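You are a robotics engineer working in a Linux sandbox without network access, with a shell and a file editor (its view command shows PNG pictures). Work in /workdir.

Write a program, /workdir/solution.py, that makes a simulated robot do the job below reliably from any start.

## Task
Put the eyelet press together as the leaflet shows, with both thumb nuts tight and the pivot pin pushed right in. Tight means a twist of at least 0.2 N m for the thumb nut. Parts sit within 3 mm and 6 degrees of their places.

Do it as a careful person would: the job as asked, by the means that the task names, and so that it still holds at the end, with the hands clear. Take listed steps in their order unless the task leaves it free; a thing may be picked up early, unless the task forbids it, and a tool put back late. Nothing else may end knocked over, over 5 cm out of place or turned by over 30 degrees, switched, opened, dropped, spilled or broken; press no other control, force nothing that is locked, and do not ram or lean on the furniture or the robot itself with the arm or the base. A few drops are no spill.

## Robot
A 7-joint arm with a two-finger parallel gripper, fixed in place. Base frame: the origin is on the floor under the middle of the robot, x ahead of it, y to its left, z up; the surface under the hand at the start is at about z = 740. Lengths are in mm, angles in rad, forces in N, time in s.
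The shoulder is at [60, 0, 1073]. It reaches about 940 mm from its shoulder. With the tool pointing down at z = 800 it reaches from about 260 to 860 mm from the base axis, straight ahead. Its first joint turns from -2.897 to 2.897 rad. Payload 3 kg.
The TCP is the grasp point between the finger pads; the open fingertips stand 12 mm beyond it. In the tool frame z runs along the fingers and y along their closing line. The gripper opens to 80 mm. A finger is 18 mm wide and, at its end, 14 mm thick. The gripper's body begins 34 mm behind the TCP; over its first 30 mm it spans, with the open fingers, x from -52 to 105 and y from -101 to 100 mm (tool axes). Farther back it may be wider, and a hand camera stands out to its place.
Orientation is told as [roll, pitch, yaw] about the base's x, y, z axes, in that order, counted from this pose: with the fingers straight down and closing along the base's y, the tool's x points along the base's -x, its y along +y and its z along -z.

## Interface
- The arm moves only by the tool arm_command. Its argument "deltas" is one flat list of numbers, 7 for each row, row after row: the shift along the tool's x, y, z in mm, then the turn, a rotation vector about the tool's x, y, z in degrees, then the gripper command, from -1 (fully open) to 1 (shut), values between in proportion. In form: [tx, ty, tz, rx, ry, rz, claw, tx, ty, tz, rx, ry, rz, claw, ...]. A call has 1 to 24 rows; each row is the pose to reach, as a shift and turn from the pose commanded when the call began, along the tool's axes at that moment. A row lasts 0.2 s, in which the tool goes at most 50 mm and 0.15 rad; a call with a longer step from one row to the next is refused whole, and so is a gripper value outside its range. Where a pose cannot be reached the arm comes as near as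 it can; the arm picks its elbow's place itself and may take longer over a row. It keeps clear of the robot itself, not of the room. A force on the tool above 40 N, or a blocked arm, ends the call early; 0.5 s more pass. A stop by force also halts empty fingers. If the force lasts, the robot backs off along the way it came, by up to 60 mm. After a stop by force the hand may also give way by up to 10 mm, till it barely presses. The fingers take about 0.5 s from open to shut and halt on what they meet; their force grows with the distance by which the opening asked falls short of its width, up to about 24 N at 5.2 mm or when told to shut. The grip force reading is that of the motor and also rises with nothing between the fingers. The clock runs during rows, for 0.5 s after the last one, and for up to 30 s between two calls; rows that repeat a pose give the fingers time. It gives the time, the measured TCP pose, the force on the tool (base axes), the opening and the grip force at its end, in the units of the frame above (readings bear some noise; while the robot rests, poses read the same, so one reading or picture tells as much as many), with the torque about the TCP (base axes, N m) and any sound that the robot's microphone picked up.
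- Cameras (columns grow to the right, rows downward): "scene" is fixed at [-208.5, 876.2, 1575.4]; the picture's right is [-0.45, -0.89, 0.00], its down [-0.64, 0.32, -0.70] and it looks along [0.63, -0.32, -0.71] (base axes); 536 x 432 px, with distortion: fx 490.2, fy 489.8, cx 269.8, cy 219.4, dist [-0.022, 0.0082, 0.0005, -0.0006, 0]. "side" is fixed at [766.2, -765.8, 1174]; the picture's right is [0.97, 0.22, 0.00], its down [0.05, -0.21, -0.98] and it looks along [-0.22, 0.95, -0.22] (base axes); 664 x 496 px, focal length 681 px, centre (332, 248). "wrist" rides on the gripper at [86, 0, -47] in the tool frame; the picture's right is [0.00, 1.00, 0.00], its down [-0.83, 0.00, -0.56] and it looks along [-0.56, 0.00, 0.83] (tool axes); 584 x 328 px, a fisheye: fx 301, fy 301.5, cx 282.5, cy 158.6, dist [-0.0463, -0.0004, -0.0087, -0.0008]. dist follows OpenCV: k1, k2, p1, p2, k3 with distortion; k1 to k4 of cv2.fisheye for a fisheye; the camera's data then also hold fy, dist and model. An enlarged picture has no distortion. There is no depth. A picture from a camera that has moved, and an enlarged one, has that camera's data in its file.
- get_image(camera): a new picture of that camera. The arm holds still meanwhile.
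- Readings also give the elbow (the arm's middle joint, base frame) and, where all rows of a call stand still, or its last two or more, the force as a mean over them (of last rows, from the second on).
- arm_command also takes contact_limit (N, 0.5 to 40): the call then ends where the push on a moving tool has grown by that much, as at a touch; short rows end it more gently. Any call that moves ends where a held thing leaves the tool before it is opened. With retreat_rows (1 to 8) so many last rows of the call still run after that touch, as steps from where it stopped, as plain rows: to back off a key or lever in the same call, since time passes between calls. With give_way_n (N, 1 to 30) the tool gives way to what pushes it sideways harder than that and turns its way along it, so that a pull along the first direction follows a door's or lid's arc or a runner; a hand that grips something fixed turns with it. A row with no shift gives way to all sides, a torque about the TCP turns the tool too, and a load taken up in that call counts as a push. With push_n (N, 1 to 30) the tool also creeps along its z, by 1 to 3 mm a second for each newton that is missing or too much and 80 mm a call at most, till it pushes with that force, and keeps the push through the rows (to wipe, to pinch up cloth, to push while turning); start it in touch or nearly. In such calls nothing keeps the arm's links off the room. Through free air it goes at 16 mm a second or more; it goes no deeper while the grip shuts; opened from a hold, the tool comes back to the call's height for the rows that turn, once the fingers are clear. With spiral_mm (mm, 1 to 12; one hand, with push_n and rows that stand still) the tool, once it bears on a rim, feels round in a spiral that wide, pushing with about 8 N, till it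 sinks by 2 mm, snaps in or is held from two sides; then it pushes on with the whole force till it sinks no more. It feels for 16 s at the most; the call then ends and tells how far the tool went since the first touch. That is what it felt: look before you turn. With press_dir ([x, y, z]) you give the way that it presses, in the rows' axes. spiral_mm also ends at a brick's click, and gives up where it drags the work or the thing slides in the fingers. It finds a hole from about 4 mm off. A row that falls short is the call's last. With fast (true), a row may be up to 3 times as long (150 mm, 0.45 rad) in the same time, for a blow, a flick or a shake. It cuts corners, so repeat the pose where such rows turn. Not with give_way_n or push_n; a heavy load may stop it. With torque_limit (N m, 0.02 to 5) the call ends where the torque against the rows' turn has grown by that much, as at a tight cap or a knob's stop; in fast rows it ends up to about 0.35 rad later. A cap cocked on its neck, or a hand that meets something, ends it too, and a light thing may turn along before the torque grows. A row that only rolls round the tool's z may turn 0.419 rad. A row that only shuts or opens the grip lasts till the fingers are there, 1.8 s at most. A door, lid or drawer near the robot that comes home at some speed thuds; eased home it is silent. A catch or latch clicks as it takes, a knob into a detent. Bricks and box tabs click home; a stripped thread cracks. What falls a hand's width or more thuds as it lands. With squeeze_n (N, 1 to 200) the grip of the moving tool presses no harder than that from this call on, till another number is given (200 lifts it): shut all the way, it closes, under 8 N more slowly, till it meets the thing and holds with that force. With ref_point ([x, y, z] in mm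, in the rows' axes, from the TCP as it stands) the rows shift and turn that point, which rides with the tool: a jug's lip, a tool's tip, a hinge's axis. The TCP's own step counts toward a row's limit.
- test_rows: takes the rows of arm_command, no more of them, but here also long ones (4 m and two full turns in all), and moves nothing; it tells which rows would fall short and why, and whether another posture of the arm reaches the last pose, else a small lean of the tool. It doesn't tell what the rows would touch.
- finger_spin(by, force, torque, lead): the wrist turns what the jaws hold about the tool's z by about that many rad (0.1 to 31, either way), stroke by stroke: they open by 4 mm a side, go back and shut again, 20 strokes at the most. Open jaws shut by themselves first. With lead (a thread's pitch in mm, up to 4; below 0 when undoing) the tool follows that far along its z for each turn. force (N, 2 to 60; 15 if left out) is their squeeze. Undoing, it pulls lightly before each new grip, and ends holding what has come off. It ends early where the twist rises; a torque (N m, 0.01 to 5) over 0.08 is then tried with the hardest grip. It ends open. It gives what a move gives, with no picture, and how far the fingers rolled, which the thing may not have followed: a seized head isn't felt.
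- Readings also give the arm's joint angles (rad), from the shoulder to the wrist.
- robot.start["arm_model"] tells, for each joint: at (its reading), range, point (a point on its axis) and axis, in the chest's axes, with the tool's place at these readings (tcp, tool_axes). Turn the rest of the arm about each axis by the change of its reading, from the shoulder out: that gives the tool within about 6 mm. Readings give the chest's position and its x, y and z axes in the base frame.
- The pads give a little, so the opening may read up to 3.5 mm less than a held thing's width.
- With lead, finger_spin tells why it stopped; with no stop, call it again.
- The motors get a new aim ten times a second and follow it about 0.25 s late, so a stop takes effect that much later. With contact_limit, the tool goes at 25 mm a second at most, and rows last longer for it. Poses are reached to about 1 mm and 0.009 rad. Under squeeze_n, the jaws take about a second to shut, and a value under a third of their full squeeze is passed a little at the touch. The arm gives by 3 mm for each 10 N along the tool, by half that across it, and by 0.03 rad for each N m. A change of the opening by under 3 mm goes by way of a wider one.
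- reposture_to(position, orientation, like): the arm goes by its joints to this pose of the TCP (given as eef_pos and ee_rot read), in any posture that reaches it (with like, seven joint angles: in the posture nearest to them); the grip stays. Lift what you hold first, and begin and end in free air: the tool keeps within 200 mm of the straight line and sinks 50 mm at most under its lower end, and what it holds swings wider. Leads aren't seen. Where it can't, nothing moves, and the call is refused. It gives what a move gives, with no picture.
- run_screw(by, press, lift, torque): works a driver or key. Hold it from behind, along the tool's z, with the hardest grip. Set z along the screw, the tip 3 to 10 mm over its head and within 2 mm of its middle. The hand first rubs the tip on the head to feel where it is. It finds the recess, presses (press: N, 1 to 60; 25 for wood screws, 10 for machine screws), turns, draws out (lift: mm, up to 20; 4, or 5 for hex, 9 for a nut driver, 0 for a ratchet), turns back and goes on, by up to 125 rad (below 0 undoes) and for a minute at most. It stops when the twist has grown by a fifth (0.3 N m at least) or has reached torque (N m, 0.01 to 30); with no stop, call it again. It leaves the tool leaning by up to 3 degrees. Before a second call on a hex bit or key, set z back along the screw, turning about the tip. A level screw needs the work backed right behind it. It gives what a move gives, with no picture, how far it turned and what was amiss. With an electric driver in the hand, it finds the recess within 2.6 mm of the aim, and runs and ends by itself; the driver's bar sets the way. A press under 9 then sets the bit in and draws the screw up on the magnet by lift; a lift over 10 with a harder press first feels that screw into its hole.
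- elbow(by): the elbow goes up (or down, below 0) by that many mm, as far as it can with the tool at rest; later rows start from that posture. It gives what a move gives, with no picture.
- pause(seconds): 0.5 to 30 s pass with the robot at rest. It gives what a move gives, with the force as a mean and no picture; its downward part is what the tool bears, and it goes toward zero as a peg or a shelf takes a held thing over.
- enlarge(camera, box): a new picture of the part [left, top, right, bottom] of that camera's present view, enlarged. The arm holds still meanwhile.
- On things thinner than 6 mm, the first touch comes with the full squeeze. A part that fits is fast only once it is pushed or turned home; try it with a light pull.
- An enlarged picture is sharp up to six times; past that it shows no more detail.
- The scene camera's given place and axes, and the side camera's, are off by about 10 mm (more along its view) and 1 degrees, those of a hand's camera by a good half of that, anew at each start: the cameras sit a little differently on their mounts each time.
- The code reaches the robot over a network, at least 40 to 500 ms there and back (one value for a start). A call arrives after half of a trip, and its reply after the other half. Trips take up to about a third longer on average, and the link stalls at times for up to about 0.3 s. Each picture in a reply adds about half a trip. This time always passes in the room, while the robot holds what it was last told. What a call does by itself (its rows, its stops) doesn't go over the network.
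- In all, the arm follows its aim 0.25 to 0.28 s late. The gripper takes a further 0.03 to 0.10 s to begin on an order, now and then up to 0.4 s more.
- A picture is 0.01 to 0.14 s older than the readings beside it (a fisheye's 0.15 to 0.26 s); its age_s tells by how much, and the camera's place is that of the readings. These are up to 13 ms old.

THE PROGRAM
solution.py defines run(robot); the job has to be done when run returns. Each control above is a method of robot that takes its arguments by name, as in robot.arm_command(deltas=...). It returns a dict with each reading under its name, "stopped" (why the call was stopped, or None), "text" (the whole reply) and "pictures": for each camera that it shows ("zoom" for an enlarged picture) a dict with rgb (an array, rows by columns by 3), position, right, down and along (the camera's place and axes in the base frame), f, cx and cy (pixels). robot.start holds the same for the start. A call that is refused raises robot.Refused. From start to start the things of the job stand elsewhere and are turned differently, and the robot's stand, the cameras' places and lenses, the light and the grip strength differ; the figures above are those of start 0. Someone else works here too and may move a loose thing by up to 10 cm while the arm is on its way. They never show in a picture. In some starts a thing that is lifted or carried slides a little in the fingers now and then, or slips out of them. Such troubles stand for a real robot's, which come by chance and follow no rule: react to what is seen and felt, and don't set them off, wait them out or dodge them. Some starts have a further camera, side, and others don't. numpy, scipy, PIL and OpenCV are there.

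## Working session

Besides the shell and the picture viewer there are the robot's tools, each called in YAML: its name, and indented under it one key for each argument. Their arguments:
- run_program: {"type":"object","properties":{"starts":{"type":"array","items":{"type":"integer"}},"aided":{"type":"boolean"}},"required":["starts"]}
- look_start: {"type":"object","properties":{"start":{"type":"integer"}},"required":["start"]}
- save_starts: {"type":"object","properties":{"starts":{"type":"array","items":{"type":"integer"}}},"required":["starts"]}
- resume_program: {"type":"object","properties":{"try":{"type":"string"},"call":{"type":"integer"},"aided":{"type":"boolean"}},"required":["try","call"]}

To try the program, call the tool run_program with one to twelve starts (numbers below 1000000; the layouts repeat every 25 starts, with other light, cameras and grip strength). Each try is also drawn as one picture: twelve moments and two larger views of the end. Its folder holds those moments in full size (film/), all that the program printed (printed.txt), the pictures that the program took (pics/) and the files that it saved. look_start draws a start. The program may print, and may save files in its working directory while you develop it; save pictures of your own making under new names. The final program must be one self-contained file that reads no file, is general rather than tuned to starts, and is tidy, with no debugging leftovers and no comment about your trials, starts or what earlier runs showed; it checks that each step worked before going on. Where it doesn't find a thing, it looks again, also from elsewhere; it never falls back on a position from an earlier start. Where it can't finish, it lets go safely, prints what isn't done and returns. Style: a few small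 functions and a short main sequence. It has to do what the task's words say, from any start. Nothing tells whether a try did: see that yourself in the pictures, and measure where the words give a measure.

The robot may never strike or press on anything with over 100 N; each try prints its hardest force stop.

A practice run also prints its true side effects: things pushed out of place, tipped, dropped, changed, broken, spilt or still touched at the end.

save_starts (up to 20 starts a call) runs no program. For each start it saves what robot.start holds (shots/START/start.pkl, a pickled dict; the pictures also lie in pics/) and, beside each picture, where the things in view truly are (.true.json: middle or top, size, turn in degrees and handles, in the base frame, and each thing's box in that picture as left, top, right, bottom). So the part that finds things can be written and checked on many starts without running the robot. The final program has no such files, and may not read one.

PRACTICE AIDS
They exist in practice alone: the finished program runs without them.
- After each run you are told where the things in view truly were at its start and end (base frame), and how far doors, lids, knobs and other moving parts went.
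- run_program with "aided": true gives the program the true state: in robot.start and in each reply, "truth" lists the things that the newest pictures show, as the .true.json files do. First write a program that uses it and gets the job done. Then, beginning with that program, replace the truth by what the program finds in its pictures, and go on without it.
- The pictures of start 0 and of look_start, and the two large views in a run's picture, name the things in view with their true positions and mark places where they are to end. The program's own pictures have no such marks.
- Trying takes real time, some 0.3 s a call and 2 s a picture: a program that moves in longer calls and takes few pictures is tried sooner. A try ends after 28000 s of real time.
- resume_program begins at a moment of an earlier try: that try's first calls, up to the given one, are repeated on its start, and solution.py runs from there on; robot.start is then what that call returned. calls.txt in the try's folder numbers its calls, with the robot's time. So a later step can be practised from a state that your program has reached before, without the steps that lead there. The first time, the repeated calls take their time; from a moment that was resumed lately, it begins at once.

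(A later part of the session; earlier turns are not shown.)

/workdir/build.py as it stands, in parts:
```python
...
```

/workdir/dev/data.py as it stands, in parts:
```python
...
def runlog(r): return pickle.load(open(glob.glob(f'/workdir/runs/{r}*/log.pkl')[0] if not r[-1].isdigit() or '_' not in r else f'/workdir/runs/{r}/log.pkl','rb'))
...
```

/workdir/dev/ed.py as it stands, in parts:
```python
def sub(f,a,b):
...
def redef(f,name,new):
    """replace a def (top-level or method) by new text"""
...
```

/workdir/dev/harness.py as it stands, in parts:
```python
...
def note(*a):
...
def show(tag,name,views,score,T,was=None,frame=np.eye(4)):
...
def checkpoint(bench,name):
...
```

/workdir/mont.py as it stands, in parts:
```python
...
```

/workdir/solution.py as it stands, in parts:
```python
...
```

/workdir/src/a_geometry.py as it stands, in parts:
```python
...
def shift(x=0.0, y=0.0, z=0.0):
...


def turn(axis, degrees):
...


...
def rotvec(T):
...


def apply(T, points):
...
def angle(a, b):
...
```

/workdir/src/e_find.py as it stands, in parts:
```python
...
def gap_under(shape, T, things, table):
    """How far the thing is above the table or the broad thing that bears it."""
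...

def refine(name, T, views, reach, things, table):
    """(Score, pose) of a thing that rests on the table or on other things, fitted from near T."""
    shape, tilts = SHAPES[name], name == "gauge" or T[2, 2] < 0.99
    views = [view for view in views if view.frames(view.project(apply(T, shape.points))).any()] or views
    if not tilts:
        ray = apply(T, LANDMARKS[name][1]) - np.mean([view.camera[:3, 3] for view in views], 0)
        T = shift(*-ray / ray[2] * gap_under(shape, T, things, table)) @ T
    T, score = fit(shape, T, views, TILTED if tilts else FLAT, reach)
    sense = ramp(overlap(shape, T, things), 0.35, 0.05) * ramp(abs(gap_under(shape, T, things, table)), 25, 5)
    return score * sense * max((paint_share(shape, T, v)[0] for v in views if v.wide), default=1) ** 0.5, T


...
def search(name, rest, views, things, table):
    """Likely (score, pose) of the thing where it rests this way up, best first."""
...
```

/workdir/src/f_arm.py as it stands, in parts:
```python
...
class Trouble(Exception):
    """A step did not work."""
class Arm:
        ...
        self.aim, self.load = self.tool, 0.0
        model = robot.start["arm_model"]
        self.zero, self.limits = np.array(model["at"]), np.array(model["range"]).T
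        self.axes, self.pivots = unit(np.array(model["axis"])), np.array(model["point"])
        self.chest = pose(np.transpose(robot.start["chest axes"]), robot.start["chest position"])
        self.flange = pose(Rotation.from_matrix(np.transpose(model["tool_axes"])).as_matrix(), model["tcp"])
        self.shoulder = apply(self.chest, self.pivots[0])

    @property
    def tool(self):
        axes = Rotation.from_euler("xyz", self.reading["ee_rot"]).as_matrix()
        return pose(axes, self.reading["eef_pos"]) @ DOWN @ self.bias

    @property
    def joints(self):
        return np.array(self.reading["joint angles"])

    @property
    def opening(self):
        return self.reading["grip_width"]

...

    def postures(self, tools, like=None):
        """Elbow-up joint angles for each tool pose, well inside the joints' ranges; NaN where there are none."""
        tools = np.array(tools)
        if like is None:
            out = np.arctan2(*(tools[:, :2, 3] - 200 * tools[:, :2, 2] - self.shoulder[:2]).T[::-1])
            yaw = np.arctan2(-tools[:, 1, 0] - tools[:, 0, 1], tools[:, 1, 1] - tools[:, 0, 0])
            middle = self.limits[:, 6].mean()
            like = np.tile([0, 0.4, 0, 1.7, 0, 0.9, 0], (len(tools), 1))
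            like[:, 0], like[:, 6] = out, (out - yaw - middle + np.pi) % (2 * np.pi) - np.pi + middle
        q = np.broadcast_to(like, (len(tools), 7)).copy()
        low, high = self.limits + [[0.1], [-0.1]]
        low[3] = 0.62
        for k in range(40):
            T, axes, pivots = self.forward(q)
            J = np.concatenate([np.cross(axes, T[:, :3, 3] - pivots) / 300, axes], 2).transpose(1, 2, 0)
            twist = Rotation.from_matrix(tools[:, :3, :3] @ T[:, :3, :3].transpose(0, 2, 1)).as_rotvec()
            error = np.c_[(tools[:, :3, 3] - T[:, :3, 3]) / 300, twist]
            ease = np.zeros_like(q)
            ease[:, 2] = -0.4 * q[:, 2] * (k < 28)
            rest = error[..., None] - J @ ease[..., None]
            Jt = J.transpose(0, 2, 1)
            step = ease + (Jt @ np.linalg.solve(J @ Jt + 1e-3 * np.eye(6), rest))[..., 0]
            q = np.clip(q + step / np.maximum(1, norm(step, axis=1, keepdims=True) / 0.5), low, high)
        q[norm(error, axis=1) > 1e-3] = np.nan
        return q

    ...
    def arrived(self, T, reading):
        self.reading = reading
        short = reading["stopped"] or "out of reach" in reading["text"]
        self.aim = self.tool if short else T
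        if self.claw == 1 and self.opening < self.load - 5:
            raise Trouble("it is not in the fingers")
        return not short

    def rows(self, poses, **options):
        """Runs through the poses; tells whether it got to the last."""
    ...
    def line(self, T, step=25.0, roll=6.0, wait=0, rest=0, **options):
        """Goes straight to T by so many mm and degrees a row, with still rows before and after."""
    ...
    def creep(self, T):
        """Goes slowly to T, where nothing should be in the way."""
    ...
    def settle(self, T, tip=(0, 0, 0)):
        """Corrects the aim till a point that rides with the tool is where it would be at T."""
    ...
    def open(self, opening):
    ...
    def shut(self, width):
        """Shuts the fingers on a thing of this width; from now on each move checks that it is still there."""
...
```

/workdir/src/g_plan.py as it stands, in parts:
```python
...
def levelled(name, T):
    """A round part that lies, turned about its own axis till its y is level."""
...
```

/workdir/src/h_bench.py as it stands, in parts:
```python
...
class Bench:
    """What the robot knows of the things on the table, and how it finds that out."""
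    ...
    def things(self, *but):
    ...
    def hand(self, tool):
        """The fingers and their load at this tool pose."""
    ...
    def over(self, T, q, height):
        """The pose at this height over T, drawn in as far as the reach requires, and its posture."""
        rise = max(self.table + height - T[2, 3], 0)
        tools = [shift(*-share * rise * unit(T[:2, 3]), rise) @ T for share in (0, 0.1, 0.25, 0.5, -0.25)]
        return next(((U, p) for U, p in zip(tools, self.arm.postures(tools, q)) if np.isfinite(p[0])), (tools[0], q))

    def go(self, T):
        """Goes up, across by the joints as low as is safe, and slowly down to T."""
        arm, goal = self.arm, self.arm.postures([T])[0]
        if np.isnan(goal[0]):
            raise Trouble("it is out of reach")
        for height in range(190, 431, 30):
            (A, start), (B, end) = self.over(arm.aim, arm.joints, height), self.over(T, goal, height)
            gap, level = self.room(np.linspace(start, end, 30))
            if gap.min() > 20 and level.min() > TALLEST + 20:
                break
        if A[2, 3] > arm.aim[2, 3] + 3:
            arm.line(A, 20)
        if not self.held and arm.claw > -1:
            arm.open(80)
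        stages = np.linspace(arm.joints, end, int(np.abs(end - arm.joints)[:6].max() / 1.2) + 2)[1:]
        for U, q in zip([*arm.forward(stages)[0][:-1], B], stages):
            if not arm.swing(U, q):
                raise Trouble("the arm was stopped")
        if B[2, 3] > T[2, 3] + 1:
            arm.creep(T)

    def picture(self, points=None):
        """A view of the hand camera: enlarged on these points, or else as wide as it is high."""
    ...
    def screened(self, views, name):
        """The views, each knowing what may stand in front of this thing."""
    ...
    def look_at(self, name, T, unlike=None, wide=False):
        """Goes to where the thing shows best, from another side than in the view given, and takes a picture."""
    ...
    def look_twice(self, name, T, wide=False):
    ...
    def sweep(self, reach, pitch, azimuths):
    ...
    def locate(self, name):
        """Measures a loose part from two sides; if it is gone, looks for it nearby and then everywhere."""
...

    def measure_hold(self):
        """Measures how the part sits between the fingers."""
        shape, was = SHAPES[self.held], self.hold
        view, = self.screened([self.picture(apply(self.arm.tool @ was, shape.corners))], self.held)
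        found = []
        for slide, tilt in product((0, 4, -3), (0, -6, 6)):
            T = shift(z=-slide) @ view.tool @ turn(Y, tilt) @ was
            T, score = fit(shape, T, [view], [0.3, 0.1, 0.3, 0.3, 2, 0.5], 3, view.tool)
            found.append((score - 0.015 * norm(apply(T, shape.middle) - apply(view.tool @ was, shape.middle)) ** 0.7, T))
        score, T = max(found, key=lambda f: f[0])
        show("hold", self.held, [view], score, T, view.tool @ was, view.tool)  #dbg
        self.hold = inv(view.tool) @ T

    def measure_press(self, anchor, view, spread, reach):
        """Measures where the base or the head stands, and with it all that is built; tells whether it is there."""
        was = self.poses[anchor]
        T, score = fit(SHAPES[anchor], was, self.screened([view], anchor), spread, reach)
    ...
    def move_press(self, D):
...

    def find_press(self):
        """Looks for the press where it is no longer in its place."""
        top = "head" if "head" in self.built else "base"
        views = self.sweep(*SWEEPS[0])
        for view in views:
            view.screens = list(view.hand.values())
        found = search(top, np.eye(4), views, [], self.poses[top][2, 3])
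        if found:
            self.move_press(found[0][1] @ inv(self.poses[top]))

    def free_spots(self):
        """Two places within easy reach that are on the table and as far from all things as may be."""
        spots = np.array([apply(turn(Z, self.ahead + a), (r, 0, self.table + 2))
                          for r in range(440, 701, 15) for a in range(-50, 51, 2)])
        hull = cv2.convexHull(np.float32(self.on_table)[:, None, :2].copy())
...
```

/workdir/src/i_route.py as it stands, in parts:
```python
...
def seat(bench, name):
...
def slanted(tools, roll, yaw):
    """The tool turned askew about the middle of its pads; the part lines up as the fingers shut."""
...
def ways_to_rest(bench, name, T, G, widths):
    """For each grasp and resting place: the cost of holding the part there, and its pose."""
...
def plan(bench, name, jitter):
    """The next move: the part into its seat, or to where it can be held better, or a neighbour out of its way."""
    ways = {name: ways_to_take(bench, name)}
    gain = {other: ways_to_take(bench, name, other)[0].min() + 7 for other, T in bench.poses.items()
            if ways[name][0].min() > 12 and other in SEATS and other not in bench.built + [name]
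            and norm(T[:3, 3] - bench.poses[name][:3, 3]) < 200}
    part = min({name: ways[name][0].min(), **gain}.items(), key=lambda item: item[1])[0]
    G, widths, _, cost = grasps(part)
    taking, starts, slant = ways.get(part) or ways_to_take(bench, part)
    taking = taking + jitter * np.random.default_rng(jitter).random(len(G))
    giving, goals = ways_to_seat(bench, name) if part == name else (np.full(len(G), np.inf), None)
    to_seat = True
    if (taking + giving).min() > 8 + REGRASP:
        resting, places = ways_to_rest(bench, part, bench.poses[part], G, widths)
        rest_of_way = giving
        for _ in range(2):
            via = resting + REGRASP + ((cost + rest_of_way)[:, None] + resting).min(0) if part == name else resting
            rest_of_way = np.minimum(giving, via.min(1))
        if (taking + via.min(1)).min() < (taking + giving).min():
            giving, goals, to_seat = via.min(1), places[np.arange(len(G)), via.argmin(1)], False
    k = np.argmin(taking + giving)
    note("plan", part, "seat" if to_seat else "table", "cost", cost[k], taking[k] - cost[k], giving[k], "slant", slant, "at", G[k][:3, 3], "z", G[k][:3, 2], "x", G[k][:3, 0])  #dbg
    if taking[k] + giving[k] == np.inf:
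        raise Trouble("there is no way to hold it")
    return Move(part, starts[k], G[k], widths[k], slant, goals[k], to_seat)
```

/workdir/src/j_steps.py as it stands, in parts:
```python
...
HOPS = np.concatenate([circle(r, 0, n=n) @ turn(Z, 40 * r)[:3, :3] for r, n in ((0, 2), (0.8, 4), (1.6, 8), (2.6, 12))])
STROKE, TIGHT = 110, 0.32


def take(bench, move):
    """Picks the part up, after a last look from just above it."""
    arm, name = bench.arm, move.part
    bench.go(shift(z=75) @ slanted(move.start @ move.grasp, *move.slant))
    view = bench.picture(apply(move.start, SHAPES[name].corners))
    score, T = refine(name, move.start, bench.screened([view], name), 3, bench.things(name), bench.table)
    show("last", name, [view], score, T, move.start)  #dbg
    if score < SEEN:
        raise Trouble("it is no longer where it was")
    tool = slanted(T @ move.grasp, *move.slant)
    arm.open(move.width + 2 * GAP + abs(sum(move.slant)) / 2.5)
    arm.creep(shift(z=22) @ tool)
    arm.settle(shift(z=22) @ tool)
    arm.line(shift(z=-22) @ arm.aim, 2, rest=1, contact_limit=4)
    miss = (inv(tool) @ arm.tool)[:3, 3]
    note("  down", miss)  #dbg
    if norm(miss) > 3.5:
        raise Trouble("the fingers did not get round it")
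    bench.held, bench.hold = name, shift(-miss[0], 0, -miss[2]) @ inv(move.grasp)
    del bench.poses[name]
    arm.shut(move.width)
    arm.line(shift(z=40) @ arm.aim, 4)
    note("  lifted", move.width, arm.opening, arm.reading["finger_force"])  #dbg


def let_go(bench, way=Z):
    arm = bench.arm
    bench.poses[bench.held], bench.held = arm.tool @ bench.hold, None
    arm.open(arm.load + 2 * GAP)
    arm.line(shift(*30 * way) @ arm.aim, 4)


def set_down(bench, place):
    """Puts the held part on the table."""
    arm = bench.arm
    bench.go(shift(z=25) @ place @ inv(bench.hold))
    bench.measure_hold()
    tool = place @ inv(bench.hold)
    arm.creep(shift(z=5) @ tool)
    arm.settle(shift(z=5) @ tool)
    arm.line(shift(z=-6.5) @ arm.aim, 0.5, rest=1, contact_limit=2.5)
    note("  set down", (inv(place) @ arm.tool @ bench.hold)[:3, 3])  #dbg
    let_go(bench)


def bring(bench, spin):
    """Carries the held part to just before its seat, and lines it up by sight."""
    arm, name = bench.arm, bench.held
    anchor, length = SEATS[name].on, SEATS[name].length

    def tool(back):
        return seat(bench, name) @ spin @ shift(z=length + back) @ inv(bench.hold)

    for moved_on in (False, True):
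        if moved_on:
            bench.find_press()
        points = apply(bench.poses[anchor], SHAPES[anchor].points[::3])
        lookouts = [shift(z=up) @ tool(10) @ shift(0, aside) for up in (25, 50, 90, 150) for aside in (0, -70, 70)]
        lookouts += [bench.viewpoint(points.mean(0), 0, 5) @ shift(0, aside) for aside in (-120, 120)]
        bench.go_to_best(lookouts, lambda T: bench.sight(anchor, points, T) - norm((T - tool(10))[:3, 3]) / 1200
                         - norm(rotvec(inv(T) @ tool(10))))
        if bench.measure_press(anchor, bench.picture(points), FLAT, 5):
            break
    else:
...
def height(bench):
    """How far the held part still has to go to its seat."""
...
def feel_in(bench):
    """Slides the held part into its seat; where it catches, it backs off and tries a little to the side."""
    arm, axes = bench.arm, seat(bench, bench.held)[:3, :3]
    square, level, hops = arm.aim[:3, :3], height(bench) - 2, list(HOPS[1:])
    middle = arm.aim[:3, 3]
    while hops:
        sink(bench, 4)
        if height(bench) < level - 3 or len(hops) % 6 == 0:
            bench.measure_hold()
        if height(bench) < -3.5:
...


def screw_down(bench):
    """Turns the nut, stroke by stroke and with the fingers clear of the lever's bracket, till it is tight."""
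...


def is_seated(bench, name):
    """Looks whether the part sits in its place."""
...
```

```bash
cd /workdir && cat >> dev/data.py <<'E'
class Fake:
    def __init__(s,st): s.start=st
def restore(run,fitno=None,call=None):
    """a Bench as it was at a logged fit"""
    st,log,fits,states=runlog(run)
    st['pictures']['wrist']['rgb']=np.zeros((328,584,3),np.uint8)
    b=Bench(Fake(st));S=pickle.loads(states[max(k for k in states if call is None or k<=call)])
    b.__dict__.update(S['bench']);b.arm.__dict__.update(S['arm'])
    b.arm.reading=[r for _,_,r in log[:call] if 'eef_pos' in r][-1]
    if fitno is not None:
        f=fits[fitno];b.poses=dict(f[7]);b.table=f[8];b.mount=f[3][0]['mount']
        if f[2] and f[1]!='hold': b.poses[f[2]]=levelled(f[2],f[5])
    return b
E
export OMP_NUM_THREADS=1; python - <<'E'
exec(open('dev/data.py').read())
b=restore('015_start12',79)
m=plan(b,'pin',0)
T=m.start@m.grasp
print(T,b.arm.limits)
print(b.arm.postures([shift(z=z)@T for z in (0,20,40,60,75,100)]))
E
```

```text
[[   0.94    0.      0.35  643.57]
 [   0.     -1.      0.   -221.83]
 [   0.35    0.     -0.94  761.24]
 [   0.      0.      0.      1.  ]] [[-2.86 -1.73 -2.86  0.1  -2.86 -0.58 -3.65]
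 [ 2.86  1.73  2.86  3.04  2.86  3.12  2.08]]
[[-0.65  0.72  0.25  2.1  -0.08  0.02 -3.55]
 [-0.66  0.67  0.27  2.12 -0.07  0.05 -3.55]
 [-0.68  0.62  0.29  2.14 -0.07  0.08 -3.55]
 [-0.7   0.58  0.31  2.15 -0.06  0.11 -3.55]
 [  nan   nan   nan   nan   nan   nan   nan]
 [  nan   nan   nan   nan   nan   nan   nan]]
```

```bash
cd /workdir && for s in 3 7 14; do echo == $s; grep "hold\|sink\|seated\|press\|  >" runs/015_start$s/out.txt | cut -c1-150; done
```

```text
== 3
57 158s [12] press base score 0.46 moved [-0.07  0.41  0.07] [ 0.02 -0.01  0.19]
58 158s [13] hold die score 0.36 moved [-0.46 -0.03 -0.68] [-0.23 -0.37 -0.  ]
62 173s [14] hold die score 0.43 moved [ 0.02  0.01 -0.04] [-0.22 -0.04 -0.  ]
68 183s   sink [ 0.77 -0.35  8.66] [ 0.74 -0.5  -0.2 ] 0.15
69 186s   sink [ 0.52 -0.7   0.16] [1.08 0.47 4.3 ] 0.13
70 188s   sink [ 0.44 -0.46  0.16] [0.79 0.61 4.7 ] 0.11
71 188s [15] hold die score 0.41 moved [ 0.08 -0.03 -0.03] [-0.01 -0.1   0.01]
79 206s [16] seated die score 0.61 moved [-0.13 -0.3  -0.32] [ 0.13 -0.06 -0.2 ]
96 252s [19] press base score 0.4 moved [ 0.13 -0.55 -0.01] [ 0.01  0.   -0.08]
97 252s [20] hold gauge score 0.25 moved [-0.02 -0.06  2.8 ] [-0.1   2.93  0.05]
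100 263s [21] press base score 0.46 moved [ 0.62 -0.13  0.  ] [-0.   -0.   -0.13]
101 263s [22] hold gauge score 0.28 moved [-0.05 -0.04 -0.13] [-0.06 -0.08  0.04]
104 270s   sink [-0.07 -0.38 96.3 ] [ 0.87  0.5  -0.3 ] 0.09
105 275s   sink [-0.36 -0.28 57.13] [-0.37 -0.56 -0.8 ] 0.09
106 281s   sink [-0.68 -0.27 17.16] [ 0.46 -0.36 -1.3 ] 0.12
107 285s   sink [-0.23 -0.42  1.4 ] [-2.51 -0.81  3.01] 0.25
108 287s   sink [-0.31 -0.31  1.46] [-0.53 -0.24  3.1 ] 0.12
109 287s [23] hold gauge score 0.21 moved [-0.05  0.03 -0.25] [-0.01 -0.2  -0.03]
117 305s [24] seated gauge score 0.54 moved [ 0.33  0.11 -0.83] [-0.21  0.38  0.14]
137 352s [27] press base score 0.44 moved [-0.39  0.72  0.01] [ 0.01  0.01 -0.13]
138 352s [28] hold column score 0.54 moved [-0.18  0.02 -0.01] [-0.11  0.   -0.19]
141 360s [29] hold column score 0.54 moved [ 0.04 -0.02 -0.01] [-0.02  0.1   0.01]
143 365s   sink [ 0.15 -0.38 89.46] [ 0.65  0.43 -3.9 ] 0.14
144 370s   sink [ 0.34 -0.6  50.86] [-0.28  0.23 -3.1 ] 0.14
145 376s   sink [ 0.15 -0.68 10.46] [ 0.14  1.19 -2.6 ] 0.14
146 379s   sink [ 0.79 -0.93  1.06] [ 0.83 -0.6  -0.4 ] 0.35
147 381s   sink [ 0.59 -0.81  1.06] [0.53 0.24 0.1 ] 0.21
148 381s [30] hold column score 0.51 moved [ 0.03 -0.03  0.01] [ 0.06 -0.06  0.08]
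156 397s [31] seated column score 0.52 moved [ 0.76 -0.56 -0.6 ] [-0.4   0.51 -0.31]
172 444s [34] press base score 0.33 moved [-0.53 -0.18  0.01] [0.   0.   0.02]
173 444s [35] hold head score 0.37 moved [-0.03 -0.03 -0.55] [-0.04  0.2  -0.09]
176 453s [36] hold head score 0.39 moved [ 0.01 -0.01 -0.14] [-0.03 -0.1  -0.01]
182 462s   sink [ 0.05  0.12 34.82] [ 0.12 -0.62 -5.9 ] 0.07
183 468s   sink [ 0.4  -0.07  0.71] [-0.05 -0.4  -0.1 ] 0.23
184 470s   sink [0.41 0.03 0.71] [ 0.36 -0.35 -0.8 ] 0.23
185 470s [37] hold head score 0.38 moved [ 0.05 -0.02  0.12] [-0.02 -0.12  0.03]
193 487s [38] seated head score 0.53 moved [-0.1   0.29  0.15] [-0.05 -0.44 -0.11]
== 7
53 144s [11] press base score 0.44 moved [-0.18 -0.51  0.03] [-0.01 -0.01  0.05]
54 144s [12] hold die score 0.42 moved [-0.62 -0.02 -0.84] [ 0.07 -0.45  0.  ]
58 159s [13] hold die score 0.44 moved [ 0. -0. -0.] [0.04 0.13 0.  ]
61 165s   sink [1.19 0.2  6.42] [-0.13  0.06 -1.1 ] 0.15
62 166s   sink [1.37 0.07 0.42] [0.32 0.01 4.8 ] 0.17
63 168s   sink [1.28 0.09 0.42] [2.67 1.15 2.7 ] 0.06
64 168s [14] hold die score 0.43 moved [ 0.01 -0.   -0.01] [-0.01 -0.26 -0.  ]
72 186s [15] seated die score 0.61 moved [-0.07  0.19 -0.4 ] [ 0.01 -0.05  0.16]
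== 14
55 138s [14] press base score 0.42 moved [ 0.51 -0.01  0.02] [ 0.01 -0.01 -0.24]
56 138s [15] hold die score 0.41 moved [ 0.18 -0.    0.69] [-0.18 -0.53 -0.01]
60 153s [16] hold die score 0.43 moved [-0.02  0.01  0.08] [-0.12  0.41  0.02]
62 156s   sink [ 0.23 -0.31  3.04] [-0.88  0.35  0.3 ] 0.24
63 158s   sink [ 0.32 -0.53  0.54] [-0.63  0.53  2.2 ] 0.21
64 160s   sink [ 0.34 -0.48  0.44] [-1.68  0.27  6.6 ] 0.21
65 160s [17] hold die score 0.4 moved [-0.03 -0.02  0.04] [-0.02 -0.07 -0.  ]
73 174s [18] seated die score 0.54 moved [-0.05 -0.54 -0.77] [ 0.05  0.11 -0.32]
96 229s [21] hold gauge score 0.41 moved [-0.13 -0.03 -0.16] [0.01 0.1  0.23]
122 281s [24] press base score 0.44 moved [-0.27  0.31  0.02] [-0.   -0.    0.28]
123 281s [25] hold gauge score 0.2 moved [-0.19  0.47 -0.32] [-0.07  0.14 -0.38]
126 291s [26] press base score 0.51 moved [ 0.04 -0.17  0.  ] [-0.    0.   -0.06]
127 291s [27] hold gauge score 0.2 moved [0.03 0.05 0.01] [-0.    0.39 -0.05]
133 299s   sink [ 0.47  0.49 94.59] [-0.07 -0.42 -0.4 ] 0.31
134 304s   sink [ 0.36  0.29 54.89] [ 1.2  -0.98 -1.  ] 0.31
135 310s   sink [ 0.22  0.8  14.19] [ 0.23  0.54 -0.7 ] 0.31
136 313s   sink [0.13 0.57 1.49] [-0.73 -0.53  5.7 ] 0.34
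137 315s   sink [0.19 0.65 1.49] [-0.64  0.03  3.3 ] 0.31
138 315s [28] hold gauge score 0.19 moved [-0.11 -0.12 -0.31] [-0.02 -0.1   0.09]
146 329s [29] seated gauge score 0.49 moved [-0.27  0.34 -0.29] [ 0.22  0.31 -0.05]
```

```bash
cd /workdir && cp -r src /tmp/src_v2 && python - <<'E'
exec(open('dev/ed.py').read())
sub('f_','def postures(self, tools, like=None):\n        """Elbow-up joint angles for each tool pose, well inside the joints\' ranges; NaN where there are none."""','def postures(self, tools, like=None, margin=0.14):\n        """Elbow-up joint angles for each tool pose, so far inside the joints\' ranges; NaN where there are none."""')
sub('f_','''[[0.1], [-0.1]]
        low[3] = 0.62''','''[[margin], [-margin]]
        low[3] = 0.48 + margin''')
sub('h_','self.arm.postures(tools, q))','self.arm.postures(tools, q, 0.07))')
sub('h_','arm, goal = self.arm, self.arm.postures([T])[0]','arm, goal = self.arm, self.arm.postures([T], None, 0.07)[0]')
sub('f_','''        if self.claw == 1 and self.opening < self.load - 5:
''','''        if self.is_empty:
''')
sub('f_','''    @property
    def twist(self):
        """The torque that the tool puts out about its own z."""
        return -np.dot(self.reading["wrist_torque"], self.tool[:3, 2])
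''','''    @property
    def is_empty(self):
        """Whether the fingers have shut further than their load would let them."""
        return self.claw == 1 and self.opening < self.load - 5
''')
sub('e_','''def refine(''','''def freedom(name, T):
    return TILTED if name == "gauge" or T[2, 2] < 0.99 else FLAT


def refine(''')
sub('e_','''    shape, tilts = SHAPES[name], name == "gauge" or T[2, 2] < 0.99
''','''    shape = SHAPES[name]
''')
sub('e_','    if not tilts:\n','    if freedom(name, T) is FLAT:\n')
sub('e_','TILTED if tilts else FLAT, reach)','freedom(name, T), reach)')
redef('h_','measure_hold','''
    def measure_hold(self):
        """Measures how the part sits between the fingers; tells whether it could be seen."""
        shape, was = SHAPES[self.held], self.hold
        view, = self.screened([self.picture(apply(self.arm.tool @ was, shape.corners))], self.held)
        found = []
        for slide, tilt in product((0, 4, -3), (0, -6, 6)):
            T = shift(z=-slide) @ view.tool @ turn(Y, tilt) @ was
            T, score = fit(shape, T, [view], [0.3, 0.1, 0.3, 0.3, 2, 0.5], 3, view.tool)
            found.append((score - 0.015 * norm(apply(T - view.tool @ was, shape.middle)) ** 0.7, T))
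        score, T = max(found, key=lambda f: f[0])
        show("hold", self.held, [view], score, T, view.tool @ was, view.tool)  #dbg
        if score > SEEN / 2:
            self.hold = inv(view.tool) @ T
        return score > SEEN / 2
''')
redef('h_','find_press','''
    def find_press(self):
        """Measures the press anew, and looks for it if it is no longer in its place."""
        top = "head" if "head" in self.built else "base"
        for _ in range(2):
            if self.measure_press(top, self.look_at(top, self.poses[top]), FLAT, 9):
                return
            views = self.sweep(*SWEEPS[0])
            for view in views:
                view.screens = list(view.hand.values())
            for _, T in search(top, np.eye(4), views, [], self.poses[top][2, 3])[:1]:
                self.move_press(T @ inv(self.poses[top]))
        raise Trouble("the press is not to be seen")
''')
s=open('src/j_steps.py').read()
a=s.index('def take(');b=s.index('def let_go(')
s=s[:a]+'''def reach_for(bench, move):
    """Brings the open fingers round the part, after a last look from just above it; gives its pose between them."""
    arm, name = bench.arm, move.part
    bench.go(shift(z=75) @ slanted(move.start @ move.grasp, *move.slant))
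    view = bench.picture(apply(move.start, SHAPES[name].corners))
    T, score = fit(SHAPES[name], move.start, bench.screened([view], name), freedom(name, move.start), 3)
    show("last", name, [view], score, T, move.start)  #dbg
    if score < SEEN:
        raise Trouble("it is no longer where it was")
    tool = slanted(T @ move.grasp, *move.slant)
    arm.open(move.width + 2 * GAP + abs(sum(move.slant)) / 2.5)
    arm.creep(shift(z=22) @ tool)
    arm.settle(shift(z=22) @ tool)
    arm.line(shift(z=-22) @ arm.aim, 2, rest=1, contact_limit=4)
    miss = (inv(tool) @ arm.tool)[:3, 3]
    note("  down", miss)  #dbg
    if norm(miss) > 3.5:
        raise Trouble("the fingers did not get round it")
    return shift(-miss[0], 0, -miss[2]) @ inv(move.grasp)


def take(bench, move):
    bench.hold, bench.held = reach_for(bench, move), move.part
    del bench.poses[move.part]
    bench.arm.shut(move.width)
    bench.arm.line(shift(z=40) @ bench.arm.aim, 4)
    note("  lifted", move.width, bench.arm.opening, bench.arm.reading["finger_force"])  #dbg


'''+s[b:]
s=s.replace('''    bench.measure_hold()
    if norm(rotvec''','''    if not bench.measure_hold():
        raise Trouble("it sits badly in the fingers")
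    if norm(rotvec''')
s=s.replace('''        if height(bench) < level - 3 or len(hops) % 6 == 0:
''','''        if height(bench) > SEATS[bench.held].slack and (height(bench) < level - 3 or len(hops) % 6 == 0):
''')
s=s.replace('STROKE, TIGHT = 110, 0.32','STROKE, FACET = 108, 36')
s=s[:s.index('def screw_down(')]+'''def is_seated(bench, name, short=3):
    """Looks whether the part sits in its place, or at most so many mm short of it."""
    for again in (False, True):
        if again:
            bench.find_press()
        T = seat(bench, name)
        views = bench.look_twice(name, T)
        U, score = max((fit(SHAPES[name], T @ shift(z=z), views, [2, 2, 2, 1, 1, 1], 3) for z in range(0, short, 3)),
                       key=lambda found: found[1])
        show("seated", name, views, score, U, T, T)  #dbg
        off = apply(U - T, SHAPES[name].middle) @ T[:3, :3]
        if score > SEEN and norm(off[:2]) < 3 and -3 < off[2] < short and angle(U[:3, 2], T[:3, 2]) < 6:
            bench.poses[name] = T @ shift(z=off[2] * (short > 3))
            return True
    return False


def free_hand(bench):
    """After a mishap: notes where a lost part has gone, or puts down the one that is still held."""
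    arm, name = bench.arm, bench.held
    T = arm.tool @ bench.hold
    if arm.is_empty:
        bench.poses[name] = shift(z=-gap_under(SHAPES[name], T, bench.things(), bench.table)) @ T
        bench.held, arm.load = None, 0
        bench.upset.add(name)
        return
    if norm((inv(seat(bench, name)) @ T)[:2, 3]) < 15 and height(bench) < SEATS[name].length + 10:
        way = (SEATS[name].length + 10 - height(bench)) * seat(bench, name)[:3, 2]
        arm.line(shift(*way) @ arm.aim, 3, give_way_n=2)
    costs, places = ways_to_rest(bench, name, T, inv(bench.hold)[None], np.array([arm.load]))
    set_down(bench, places[0, costs.argmin()])


def put_in(bench, name, attempt):
    """Makes one move toward getting the part in, or a nut onto its thread; tells whether it is there."""
    short = max(3, 12 * ("nut" in name))
    if name in bench.poses and norm((bench.poses[name] - seat(bench, name))[:2, 3]) < 20 and is_seated(bench, name, short):
        return True
    bench.locate(name)
    move = plan(bench, name, attempt)
    if move.part != name:
        bench.locate(move.part)
        move = plan(bench, name, attempt)
    take(bench, move)
    if not move.to_seat:
        set_down(bench, move.goal)
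        return False
    bring(bench, move.goal)
    feel_in(bench)
    let_go(bench, seat(bench, name)[:3, 2])
    return is_seated(bench, name, short)


def twist(arm, start, degrees, pace, squeeze, torque):
    """Grips the nut anew and turns it; tells whether it withstood this torque, and the push that the nut gave."""
    arm.claw = 1 - 34 / 40
    arm.line(start, wait=1, rest=1, roll=20)
    arm.claw, free = 1, arm.force
    arm.rows([start], squeeze_n=squeeze)
    arm.line(start @ turn(Z, degrees) @ shift(z=PITCH * degrees / 360), roll=pace, torque_limit=torque)
    note("  twist", torque, np.degrees(rotvec(inv(start) @ arm.tool))[2], arm.force - free, arm.opening, arm.reading["wrist_torque"][2])  #dbg
    return "torque" in (arm.reading["stopped"] or ""), arm.force - free


def tighten(bench, name, attempt):
    """Runs the nut down in strokes that keep the fingers off the lever's bracket; tells whether it is tight."""
    arm, grasp, torque = bench.arm, shift(z=16) @ DOWN, max(0.4 - 0.06 * attempt, 0.27)
    if attempt and not is_seated(bench, name, 12):
        raise Trouble("it is not on its stud")
    ends = [arm.postures([bench.poses[name] @ turn(Z, side + a) @ grasp for a in (-54, 0, 54)])[:, 6] for side in (0, 180)]
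    nut = bench.poses[name] @ turn(Z, 180 * np.nan_to_num(np.abs(ends - arm.limits[:, 6].mean()).max(1), nan=9).argmin())
    reach_for(bench, Move(name, nut, grasp, 24, (0, 0), None, True))
    start, lowest, arm.load = arm.aim @ turn(Z, -STROKE / 2), (seat(bench, name) @ grasp)[2, 3], 0
    for _ in range(40):
        snug, push = twist(arm, start, STROKE, 15, 12, 0.12)
        if snug:
            break
        start = shift(*0.06 * push[:2], max(-PITCH * STROKE / 360, lowest - start[2, 3])) @ start
    flats = start @ turn(Z, np.degrees(rotvec(inv(start) @ arm.tool)[2]) % FACET)
    tight, _ = twist(arm, flats, 59, 2.5, 200, torque)
    arm.open(36)
    arm.line(shift(z=30) @ arm.aim, 4)
    return tight and is_seated(bench, name)


def persist(step, bench, name):
    """Repeats a step till it has worked; tells whether it has."""
    for attempt in range(12):
        try:
            if bench.held:
                free_hand(bench)
            if step(bench, name, attempt):
                return True
        except (Trouble, bench.robot.Refused) as trouble:
            print(f"{name}: {trouble}")
            note("TROUBLE", name, trouble)  #dbg
    return False


def withdraw(bench, *_):
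    bench.arm.line(shift(z=max(bench.table + 300 - bench.arm.aim[2, 3], 0)) @ bench.arm.aim, 15)
    return True


def run(robot):
    bench = Bench(robot)
    for name in SEATS:
        checkpoint(bench, name)  #dbg
        if name in bench.built: continue  #dbg
        if not persist(put_in, bench, name) or "nut" in name and not persist(tighten, bench, name):
            print("Not done:", ", ".join(part for part in SEATS if part not in bench.built))
            break
        bench.built.append(name)
    persist(withdraw, bench, "hand")
'''
open('src/j_steps.py','w').write(s)
sub('i_','taking = taking + jitter * np','taking = taking + max(jitter - 2, 0) * np')
E
python build.py dev
```

```text
1504 lines
```

```bash
cd /workdir && python - <<'E'
exec(open('dev/ed.py').read())
sub('j_','''            return True
    return False


def free_hand''','''            return True
    bench.upset.add(name)
    return False


def free_hand''')
E
python build.py dev
cat > dev/sum.py <<'E'
"""sum.py RUNPREFIX : one block per try: troubles, low scores, end state"""
import sys,glob,re
for f in sorted(glob.glob(f'/workdir/runs/{sys.argv[1]}*/out.txt'),key=lambda f:int(re.findall(r'start(\d+)',f)[0])):
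    L=open(f).read().split('\n');print('##',f.split('/')[-2],[l for l in L if l][-1],'| last:',[l.split('===== ')[1].split(' real')[0] for l in L if '=====' in l][-1:],open(f.replace('out.txt','printed.txt')).read().count('Not done')*'NOT DONE')
    n=0
    for l in L:
        m=re.search(r'(locate|last|hold|press|seated) .* score ([\d.-]+)',l)
        big=re.search(r'(hold|press|seated|last) .* moved \[([^\]]*)\] \[([^\]]*)\]',l)
        big=big and 'seated nut' not in l and (max(abs(float(x)) for x in big[2].split())>2 or 'hold' in l and max(abs(float(x)) for x in big[3].split())>2.5)
        if 'TROUBLE' in l or 'Error' in l or '     >' in l and 'torque grew' not in l or m and float(m[2])<0.21 or big or 'plan' in l and 'table' in l:
            n+=1
            if n<=(int(sys.argv[2]) if len(sys.argv)>2 else 25): print('  ',re.sub(r' +',' ',l)[:130])
E
```

```text
1505 lines
```

run_program:
  starts: [3,7,12,14,0,1,2,5]
  aided: true

```text
start 3: the program ran to its end; ended at 1631 s after 718 calls; force stops 0; side effects: none; picture: runs/017_start3/film.png
truly, at the start (base frame, mm): press base middle [594.0, 50.0, 801.0], turned 97.0 degrees; lower die middle [532.0, -222.0, 754.0], turned -25.0 degrees; edge gauge middle [504.0, 373.0, 765.0], turned 10.0 degrees; column block middle [824.0, 35.0, 767.0], turned 14.0 degrees; press head middle [662.0, 323.0, 780.0], turned -91.0 degrees; return spring middle [611.0, -274.0, 755.0], turned 18.0 degrees; press ram middle [678.0, -9.0, 749.0], turned 133.0 degrees; press lever middle [741.0, -227.0, 809.0], turned -91.0 degrees; pivot pin middle [668.0, -227.0, 752.0], turned -91.0 degrees; thumb nut middle [613.0, -203.0, 752.0], turned 93.0 degrees; thumb nut middle [503.0, -346.0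, 748.0], turned 103.0 degrees; narrow cream tray middle [667.0, -192.0, 762.0], turned -91.0 degrees
truly, at the end (base frame, mm): press base middle [592.0, 50.0, 801.0], turned 97.0 degrees; lower die middle [600.0, -15.0, 775.0], turned 87.0 degrees; edge gauge middle [587.0, 82.0, 775.0], turned 97.0 degrees; column block middle [585.0, 109.0, 791.0], turned 97.0 degrees; press head middle [590.0, 59.0, 855.0], turned 97.0 degrees; return spring middle [599.0, -14.0, 856.0], turned 110.0 degrees; press ram middle [599.0, -14.0, 840.0], turned -168.0 degrees; press lever middle [595.0, 15.0, 929.0], turned 96.0 degrees; pivot pin middle [601.0, 21.0, 879.0], turned 97.0 degrees; thumb nut middle [588.0, 81.0, 853.0], turned 171.0 degrees; thumb nut middle [581.0, 136.0, 853.0], turned -139.0 degrees; narrow cream tray middle [667.0, -192.0, 762.0], turned -91.0 degrees; wide cream tray middle [662.0, 323.0, 746.0], turned -91.0 degrees

start 7: the program ran to its end; ended at 1561 s after 737 calls; force stops 0; side effects: none; picture: runs/017_start7/film.png
truly, at the start (base frame, mm): press base middle [608.0, 108.0, 801.0], turned 71.0 degrees; lower die middle [655.0, -53.0, 758.0], turned 80.0 degrees; edge gauge middle [528.0, 463.0, 766.0], turned 122.0 degrees; column block middle [748.0, 192.0, 767.0], turned 68.0 degrees; press head middle [713.0, 369.0, 780.0], turned -111.0 degrees; return spring middle [746.0, -13.0, 751.0], turned 130.0 degrees; press ram middle [679.0, -258.0, 754.0], turned -150.0 degrees; press lever middle [738.0, -169.0, 809.0], turned -90.0 degrees; pivot pin middle [665.0, -171.0, 752.0], turned -90.0 degrees; thumb nut middle [506.0, -100.0, 748.0], turned -123.0 degrees; thumb nut middle [617.0, -212.0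, 752.0], turned -114.0 degrees
truly, at the end (base frame, mm): press base middle [607.0, 108.0, 801.0], turned 71.0 degrees; lower die middle [586.0, 46.0, 775.0], turned 158.0 degrees; edge gauge middle [618.0, 139.0, 775.0], turned 71.0 degrees; column block middle [627.0, 164.0, 791.0], turned 71.0 degrees; press head middle [610.0, 117.0, 855.0], turned 71.0 degrees; return spring middle [585.0, 48.0, 856.0], turned 110.0 degrees; press ram middle [586.0, 47.0, 840.0], turned 100.0 degrees; press lever middle [595.0, 75.0, 929.0], turned 70.0 degrees; pivot pin middle [603.0, 78.0, 879.0], turned 70.0 degrees; thumb nut middle [618.0, 138.0, 853.0], turned -50.0 degrees; thumb nut middle [636.0, 190.0, 853.0], turned 38.0 degrees; narrow cream tray middle [663.0, -136.0, 762.0], turned -90.0 degrees; wide cream tray middle [663.0, 365.0, 746.0], turned -90.0 degrees
spring: it does not go in

start 12: the program ran to its end; ended at 1970 s after 1015 calls; force stops 0; side effects: none; picture: runs/017_start12/film.png
truly, at the start (base frame, mm): press base middle [646.0, 60.0, 801.0], turned -92.0 degrees; lower die middle [735.0, 37.0, 754.0], turned -179.0 degrees; edge gauge middle [554.0, 429.0, 769.0], turned 124.0 degrees; column block middle [535.0, 64.0, 767.0], turned 163.0 degrees; press head middle [673.0, 300.0, 780.0], turned 87.0 degrees; return spring middle [477.0, -304.0, 751.0], turned 125.0 degrees; press ram middle [400.0, -168.0, 750.0], turned -49.0 degrees; press lever middle [738.0, -219.0, 809.0], turned -90.0 degrees; pivot pin middle [665.0, -221.0, 752.0], turned -90.0 degrees; thumb nut middle [478.0, -158.0, 748.0], turned -11.0 degrees; thumb nut middle [561.0, -198.0, 752.0], turned 137.0 degrees; wide cream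 tray middle [663.0, 315.0, 746.0], turned -90.0 degrees; narrow cream tray middle [663.0, -185.0, 762.0], turned -90.0 degrees
truly, at the end (base frame, mm): press base middle [646.0, 60.0, 801.0], turned -93.0 degrees; lower die middle [649.0, 125.0, 775.0], turned -49.0 degrees; edge gauge middle [645.0, 27.0, 775.0], turned -92.0 degrees; column block middle [644.0, 1.0, 791.0], turned -92.0 degrees; press head middle [645.0, 51.0, 855.0], turned -93.0 degrees; return spring middle [648.0, 125.0, 856.0], turned -111.0 degrees; press ram middle [649.0, 125.0, 840.0], turned -176.0 degrees; press lever middle [648.0, 96.0, 929.0], turned -93.0 degrees; pivot pin middle [641.0, 90.0, 879.0], turned -93.0 degrees; thumb nut middle [642.0, -26.0, 853.0], turned -87.0 degrees; thumb nut middle [645.0, 28.0, 853.0], turned 41.0 degrees; wide cream tray middle [663.0, 315.0, 746.0], turned -90.0 degrees; narrow cream tray middle [663.0, -185.0, 762.0], turned -90.0 degrees; eyelet press leaflet middle [918.0, 380.0, 873.0], turned -90.0 degrees
lever: it does not go in
lever: it does not go in
lever: it does not go in

start 14: the program ran to its end; ended at 1309 s after 648 calls; force stops 0; side effects: none; picture: runs/017_start14/film.png
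truly, at the start (base frame, mm): press base middle [461.0, 427.0, 801.0], turned 54.0 degrees; lower die middle [625.0, 202.0, 754.0], turned -101.0 degrees; edge gauge middle [609.0, 567.0, 757.0], turned 80.0 degrees; column block middle [422.0, 650.0, 771.0], turned -62.0 degrees; press head middle [331.0, 657.0, 780.0], turned -54.0 degrees; return spring middle [528.0, 344.0, 751.0], turned -157.0 degrees; press ram middle [686.0, 85.0, 749.0], turned 77.0 degrees; press lever middle [783.0, 331.0, 809.0], turned -45.0 degrees; pivot pin middle [732.0, 279.0, 752.0], turned -45.0 degrees; thumb nut middle [623.0, 320.0, 752.0], turned -48.0 degrees; thumb nut middle [720.0, 201.0, 752.0], turned -168.0 degrees; wide cream tray middle [331.0, 657.0, 746.0], turned -54.0 degrees; narrow cream tray middle [706.0, 303.0, 762.0], turned -45.0 degrees
truly, at the end (base frame, mm): press base middle [461.0, 427.0, 801.0], turned 54.0 degrees; lower die middle [423.0, 374.0, 775.0], turned -49.0 degrees; edge gauge middle [481.0, 453.0, 775.0], turned 54.0 degrees; column block middle [496.0, 475.0, 791.0], turned -126.0 degrees; press head middle [467.0, 434.0, 855.0], turned 54.0 degrees; return spring middle [423.0, 374.0, 856.0], turned 133.0 degrees; press ram middle [423.0, 374.0, 840.0], turned 162.0 degrees; press lever middle [440.0, 397.0, 929.0], turned 54.0 degrees; pivot pin middle [448.0, 398.0, 879.0], turned 54.0 degrees; thumb nut middle [512.0, 497.0, 853.0], turned -28.0 degrees; thumb nut middle [480.0, 452.0, 853.0], turned 104.0 degrees; narrow cream tray middle [706.0, 303.0, 762.0], turned -45.0 degrees; wide cream tray middle [331.0, 657.0, 746.0], turned -54.0 degrees

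start 0: the program ran to its end; ended at 1730 s after 851 calls; force stops 0; side effects: none; picture: runs/017_start0/film.png
truly, at the start (base frame, mm): press base middle [486.0, 501.0, 801.0], turned -45.0 degrees; lower die middle [851.0, 345.0, 754.0], turned -43.0 degrees; edge gauge middle [339.0, 482.0, 765.0], turned 119.0 degrees; column block middle [197.0, 582.0, 767.0], turned 142.0 degrees; press head middle [347.0, 690.0, 780.0], turned -169.0 degrees; return spring middle [610.0, 552.0, 751.0], turned 115.0 degrees; press ram middle [496.0, 371.0, 750.0], turned 86.0 degrees; press lever middle [747.0, 367.0, 809.0], turned -45.0 degrees; pivot pin middle [697.0, 314.0, 752.0], turned -45.0 degrees; thumb nut middle [565.0, 361.0, 752.0], turned 126.0 degrees; thumb nut middle [622.0, 291.0, 752.0], turned -129.0 degrees; narrow cream tray middle [670.0, 338.0, 762.0], turned -45.0 degrees
truly, at the end (base frame, mm): press base middle [487.0, 501.0, 801.0], turned -45.0 degrees; lower die middle [441.0, 548.0, 775.0], turned -67.0 degrees; edge gauge middle [510.0, 478.0, 775.0], turned -45.0 degrees; column block middle [529.0, 460.0, 791.0], turned -45.0 degrees; press head middle [493.0, 495.0, 855.0], turned -45.0 degrees; return spring middle [440.0, 548.0, 856.0], turned 13.0 degrees; press ram middle [440.0, 548.0, 840.0], turned 13.0 degrees; press lever middle [461.0, 527.0, 929.0], turned -45.0 degrees; pivot pin middle [461.0, 518.0, 879.0], turned -45.0 degrees; thumb nut middle [548.0, 440.0, 853.0], turned 141.0 degrees; thumb nut middle [509.0, 479.0, 853.0], turned 177.0 degrees; wide cream tray middle [317.0, 692.0, 746.0], turned -45.0 degrees; narrow cream tray middle [671.0, 337.0, 762.0], turned -45.0 degrees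; eyelet press leaflet middle [444.0, 932.0, 873.0], turned -46.0 degrees
head: the press is not to be seen
lever: it does not go in
pin: it is out of reach
pin: it is out of reach
pin: it is out of reach

start 1: the program ran to its end; ended at 1900 s after 933 calls; force stops 0; side effects: none; picture: runs/017_start1/film.png
truly, at the start (base frame, mm): press base middle [557.0, 501.0, 801.0], turned -45.0 degrees; lower die middle [800.0, 289.0, 758.0], turned 148.0 degrees; edge gauge middle [229.0, 622.0, 765.0], turned 27.0 degrees; column block middle [678.0, 587.0, 767.0], turned -34.0 degrees; press head middle [359.0, 732.0, 780.0], turned -65.0 degrees; return spring middle [714.0, 347.0, 755.0], turned 2.0 degrees; press ram middle [437.0, 475.0, 749.0], turned 89.0 degrees; press lever middle [818.0, 367.0, 809.0], turned -45.0 degrees; pivot pin middle [768.0, 314.0, 752.0], turned -45.0 degrees; thumb nut middle [552.0, 146.0, 748.0], turned 126.0 degrees; thumb nut middle [731.0, 102.0, 748.0], turned 9.0 degrees
truly, at the end (base frame, mm): press base middle [558.0, 502.0, 801.0], turned -45.0 degrees; lower die middle [511.0, 549.0, 775.0], turned 30.0 degrees; edge gauge middle [581.0, 479.0, 775.0], turned -45.0 degrees; column block middle [600.0, 461.0, 791.0], turned 135.0 degrees; press head middle [564.0, 496.0, 855.0], turned -45.0 degrees; return spring middle [512.0, 549.0, 856.0], turned 29.0 degrees; press ram middle [512.0, 549.0, 840.0], turned 42.0 degrees; press lever middle [533.0, 528.0, 929.0], turned -46.0 degrees; pivot pin middle [532.0, 520.0, 879.0], turned -46.0 degrees; thumb nut middle [580.0, 480.0, 853.0], turned 53.0 degrees; thumb nut middle [619.0, 441.0, 853.0], turned -27.0 degrees; wide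 cream tray middle [370.0, 710.0, 746.0], turned -42.0 degrees; narrow cream tray middle [742.0, 337.0, 762.0], turned -45.0 degrees; eyelet press leaflet middle [521.0, 918.0, 873.0], turned -45.0 degrees
column: it does not go in
ram: it is not in the fingers
pin: it is out of reach

start 2: the program ran to its end; ended at 361 s after 205 calls; force stops 0; side effects: none; picture: runs/017_start2/film.png
truly, at the start (base frame, mm): press base middle [802.0, 16.0, 801.0], turned -167.0 degrees; lower die middle [652.0, -83.0, 758.0], turned 95.0 degrees; edge gauge middle [583.0, 408.0, 769.0], turned -120.0 degrees; column block middle [760.0, 374.0, 771.0], turned 65.0 degrees; press head middle [669.0, 359.0, 780.0], turned -97.0 degrees; return spring middle [847.0, -166.0, 751.0], turned -149.0 degrees; press ram middle [567.0, 128.0, 749.0], turned 67.0 degrees; press lever middle [738.0, -219.0, 809.0], turned -90.0 degrees; pivot pin middle [665.0, -221.0, 752.0], turned -90.0 degrees; thumb nut middle [530.0, -162.0, 748.0], turned -56.0 degrees; thumb nut middle [588.0, -340.0, 748.0], turned 22.0 degrees; narrow cream tray middle [663.0, -185.0, 762.0], turned -90.0 degrees
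truly, at the end (base frame, mm): press base middle [802.0, 16.0, 801.0], turned -167.0 degrees; lower die middle [652.0, -83.0, 758.0], turned 95.0 degrees; edge gauge middle [583.0, 408.0, 769.0], turned -120.0 degrees; column block middle [760.0, 374.0, 771.0], turned 65.0 degrees; press head middle [669.0, 359.0, 780.0], turned -97.0 degrees; return spring middle [847.0, -166.0, 751.0], turned -149.0 degrees; press ram middle [567.0, 128.0, 749.0], turned 67.0 degrees; press lever middle [738.0, -219.0, 809.0], turned -90.0 degrees; pivot pin middle [665.0, -221.0, 752.0], turned -90.0 degrees; thumb nut middle [530.0, -162.0, 748.0], turned -56.0 degrees; thumb nut middle [588.0, -340.0, 748.0], turned 22.0 degrees; eyelet press leaflet middle [918.0, 380.0, 873.0], turned -90.0 degrees; wide cream tray middle [669.0, 359.0, 746.0], turned -97.0 degrees; narrow cream tray middle [663.0, -185.0, 762.0], turned -90.0 degrees
die: it is out of reach
die: it is out of reach
die: it is out of reach
die: it is out of reach
die: it is out of reach
die: it is out of reach
die: it is out of reach
die: it is out of reach
die: it is out of reach
die: it is out of reach
die: it is out of reach
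die: it is out of reach
Not done: die, gauge, column, head, nut 1, nut 2, spring, ram, lever, pin

start 5: the program ran to its end; ended at 360 s after 205 calls; force stops 0; side effects: none; picture: runs/017_start5/film.png
truly, at the start (base frame, mm): press base middle [561.0, 576.0, 801.0], turned -150.0 degrees; lower die middle [720.0, 328.0, 758.0], turned -105.0 degrees; edge gauge middle [218.0, 603.0, 766.0], turned 150.0 degrees; column block middle [332.0, 775.0, 771.0], turned -65.0 degrees; press head middle [267.0, 753.0, 780.0], turned -51.0 degrees; return spring middle [438.0, 422.0, 751.0], turned -76.0 degrees; press ram middle [465.0, 322.0, 749.0], turned -66.0 degrees; press lever middle [712.0, 402.0, 809.0], turned -45.0 degrees; pivot pin middle [662.0, 349.0, 752.0], turned -45.0 degrees; thumb nut middle [540.0, 245.0, 748.0], turned 157.0 degrees; thumb nut middle [655.0, 293.0, 752.0], turned -43.0 degrees; narrow cream tray middle [635.0, 373.0, 762.0], turned -45.0 degrees
truly, at the end (base frame, mm): press base middle [561.0, 576.0, 801.0], turned -150.0 degrees; lower die middle [720.0, 328.0, 758.0], turned -105.0 degrees; edge gauge middle [218.0, 603.0, 766.0], turned 150.0 degrees; column block middle [332.0, 775.0, 771.0], turned -65.0 degrees; press head middle [267.0, 753.0, 780.0], turned -51.0 degrees; return spring middle [438.0, 422.0, 751.0], turned -76.0 degrees; press ram middle [465.0, 322.0, 749.0], turned -66.0 degrees; press lever middle [712.0, 402.0, 809.0], turned -45.0 degrees; pivot pin middle [662.0, 349.0, 752.0], turned -45.0 degrees; thumb nut middle [540.0, 245.0, 748.0], turned 157.0 degrees; thumb nut middle [655.0, 293.0, 752.0], turned -43.0 degrees; wide cream tray middle [267.0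, 753.0, 746.0], turned -51.0 degrees; eyelet press leaflet middle [416.0, 953.0, 873.0], turned -45.0 degrees; narrow cream tray middle [635.0, 373.0, 762.0], turned -45.0 degrees
die: it is out of reach
die: it is out of reach
die: it is out of reach
die: it is out of reach
die: it is out of reach
die: it is out of reach
die: it is out of reach
die: it is out of reach
die: it is out of reach
die: it is out of reach
die: it is out of reach
die: it is out of reach
Not done: die, gauge, column, head, nut 1, nut 2, spring, ram, lever, pin
```

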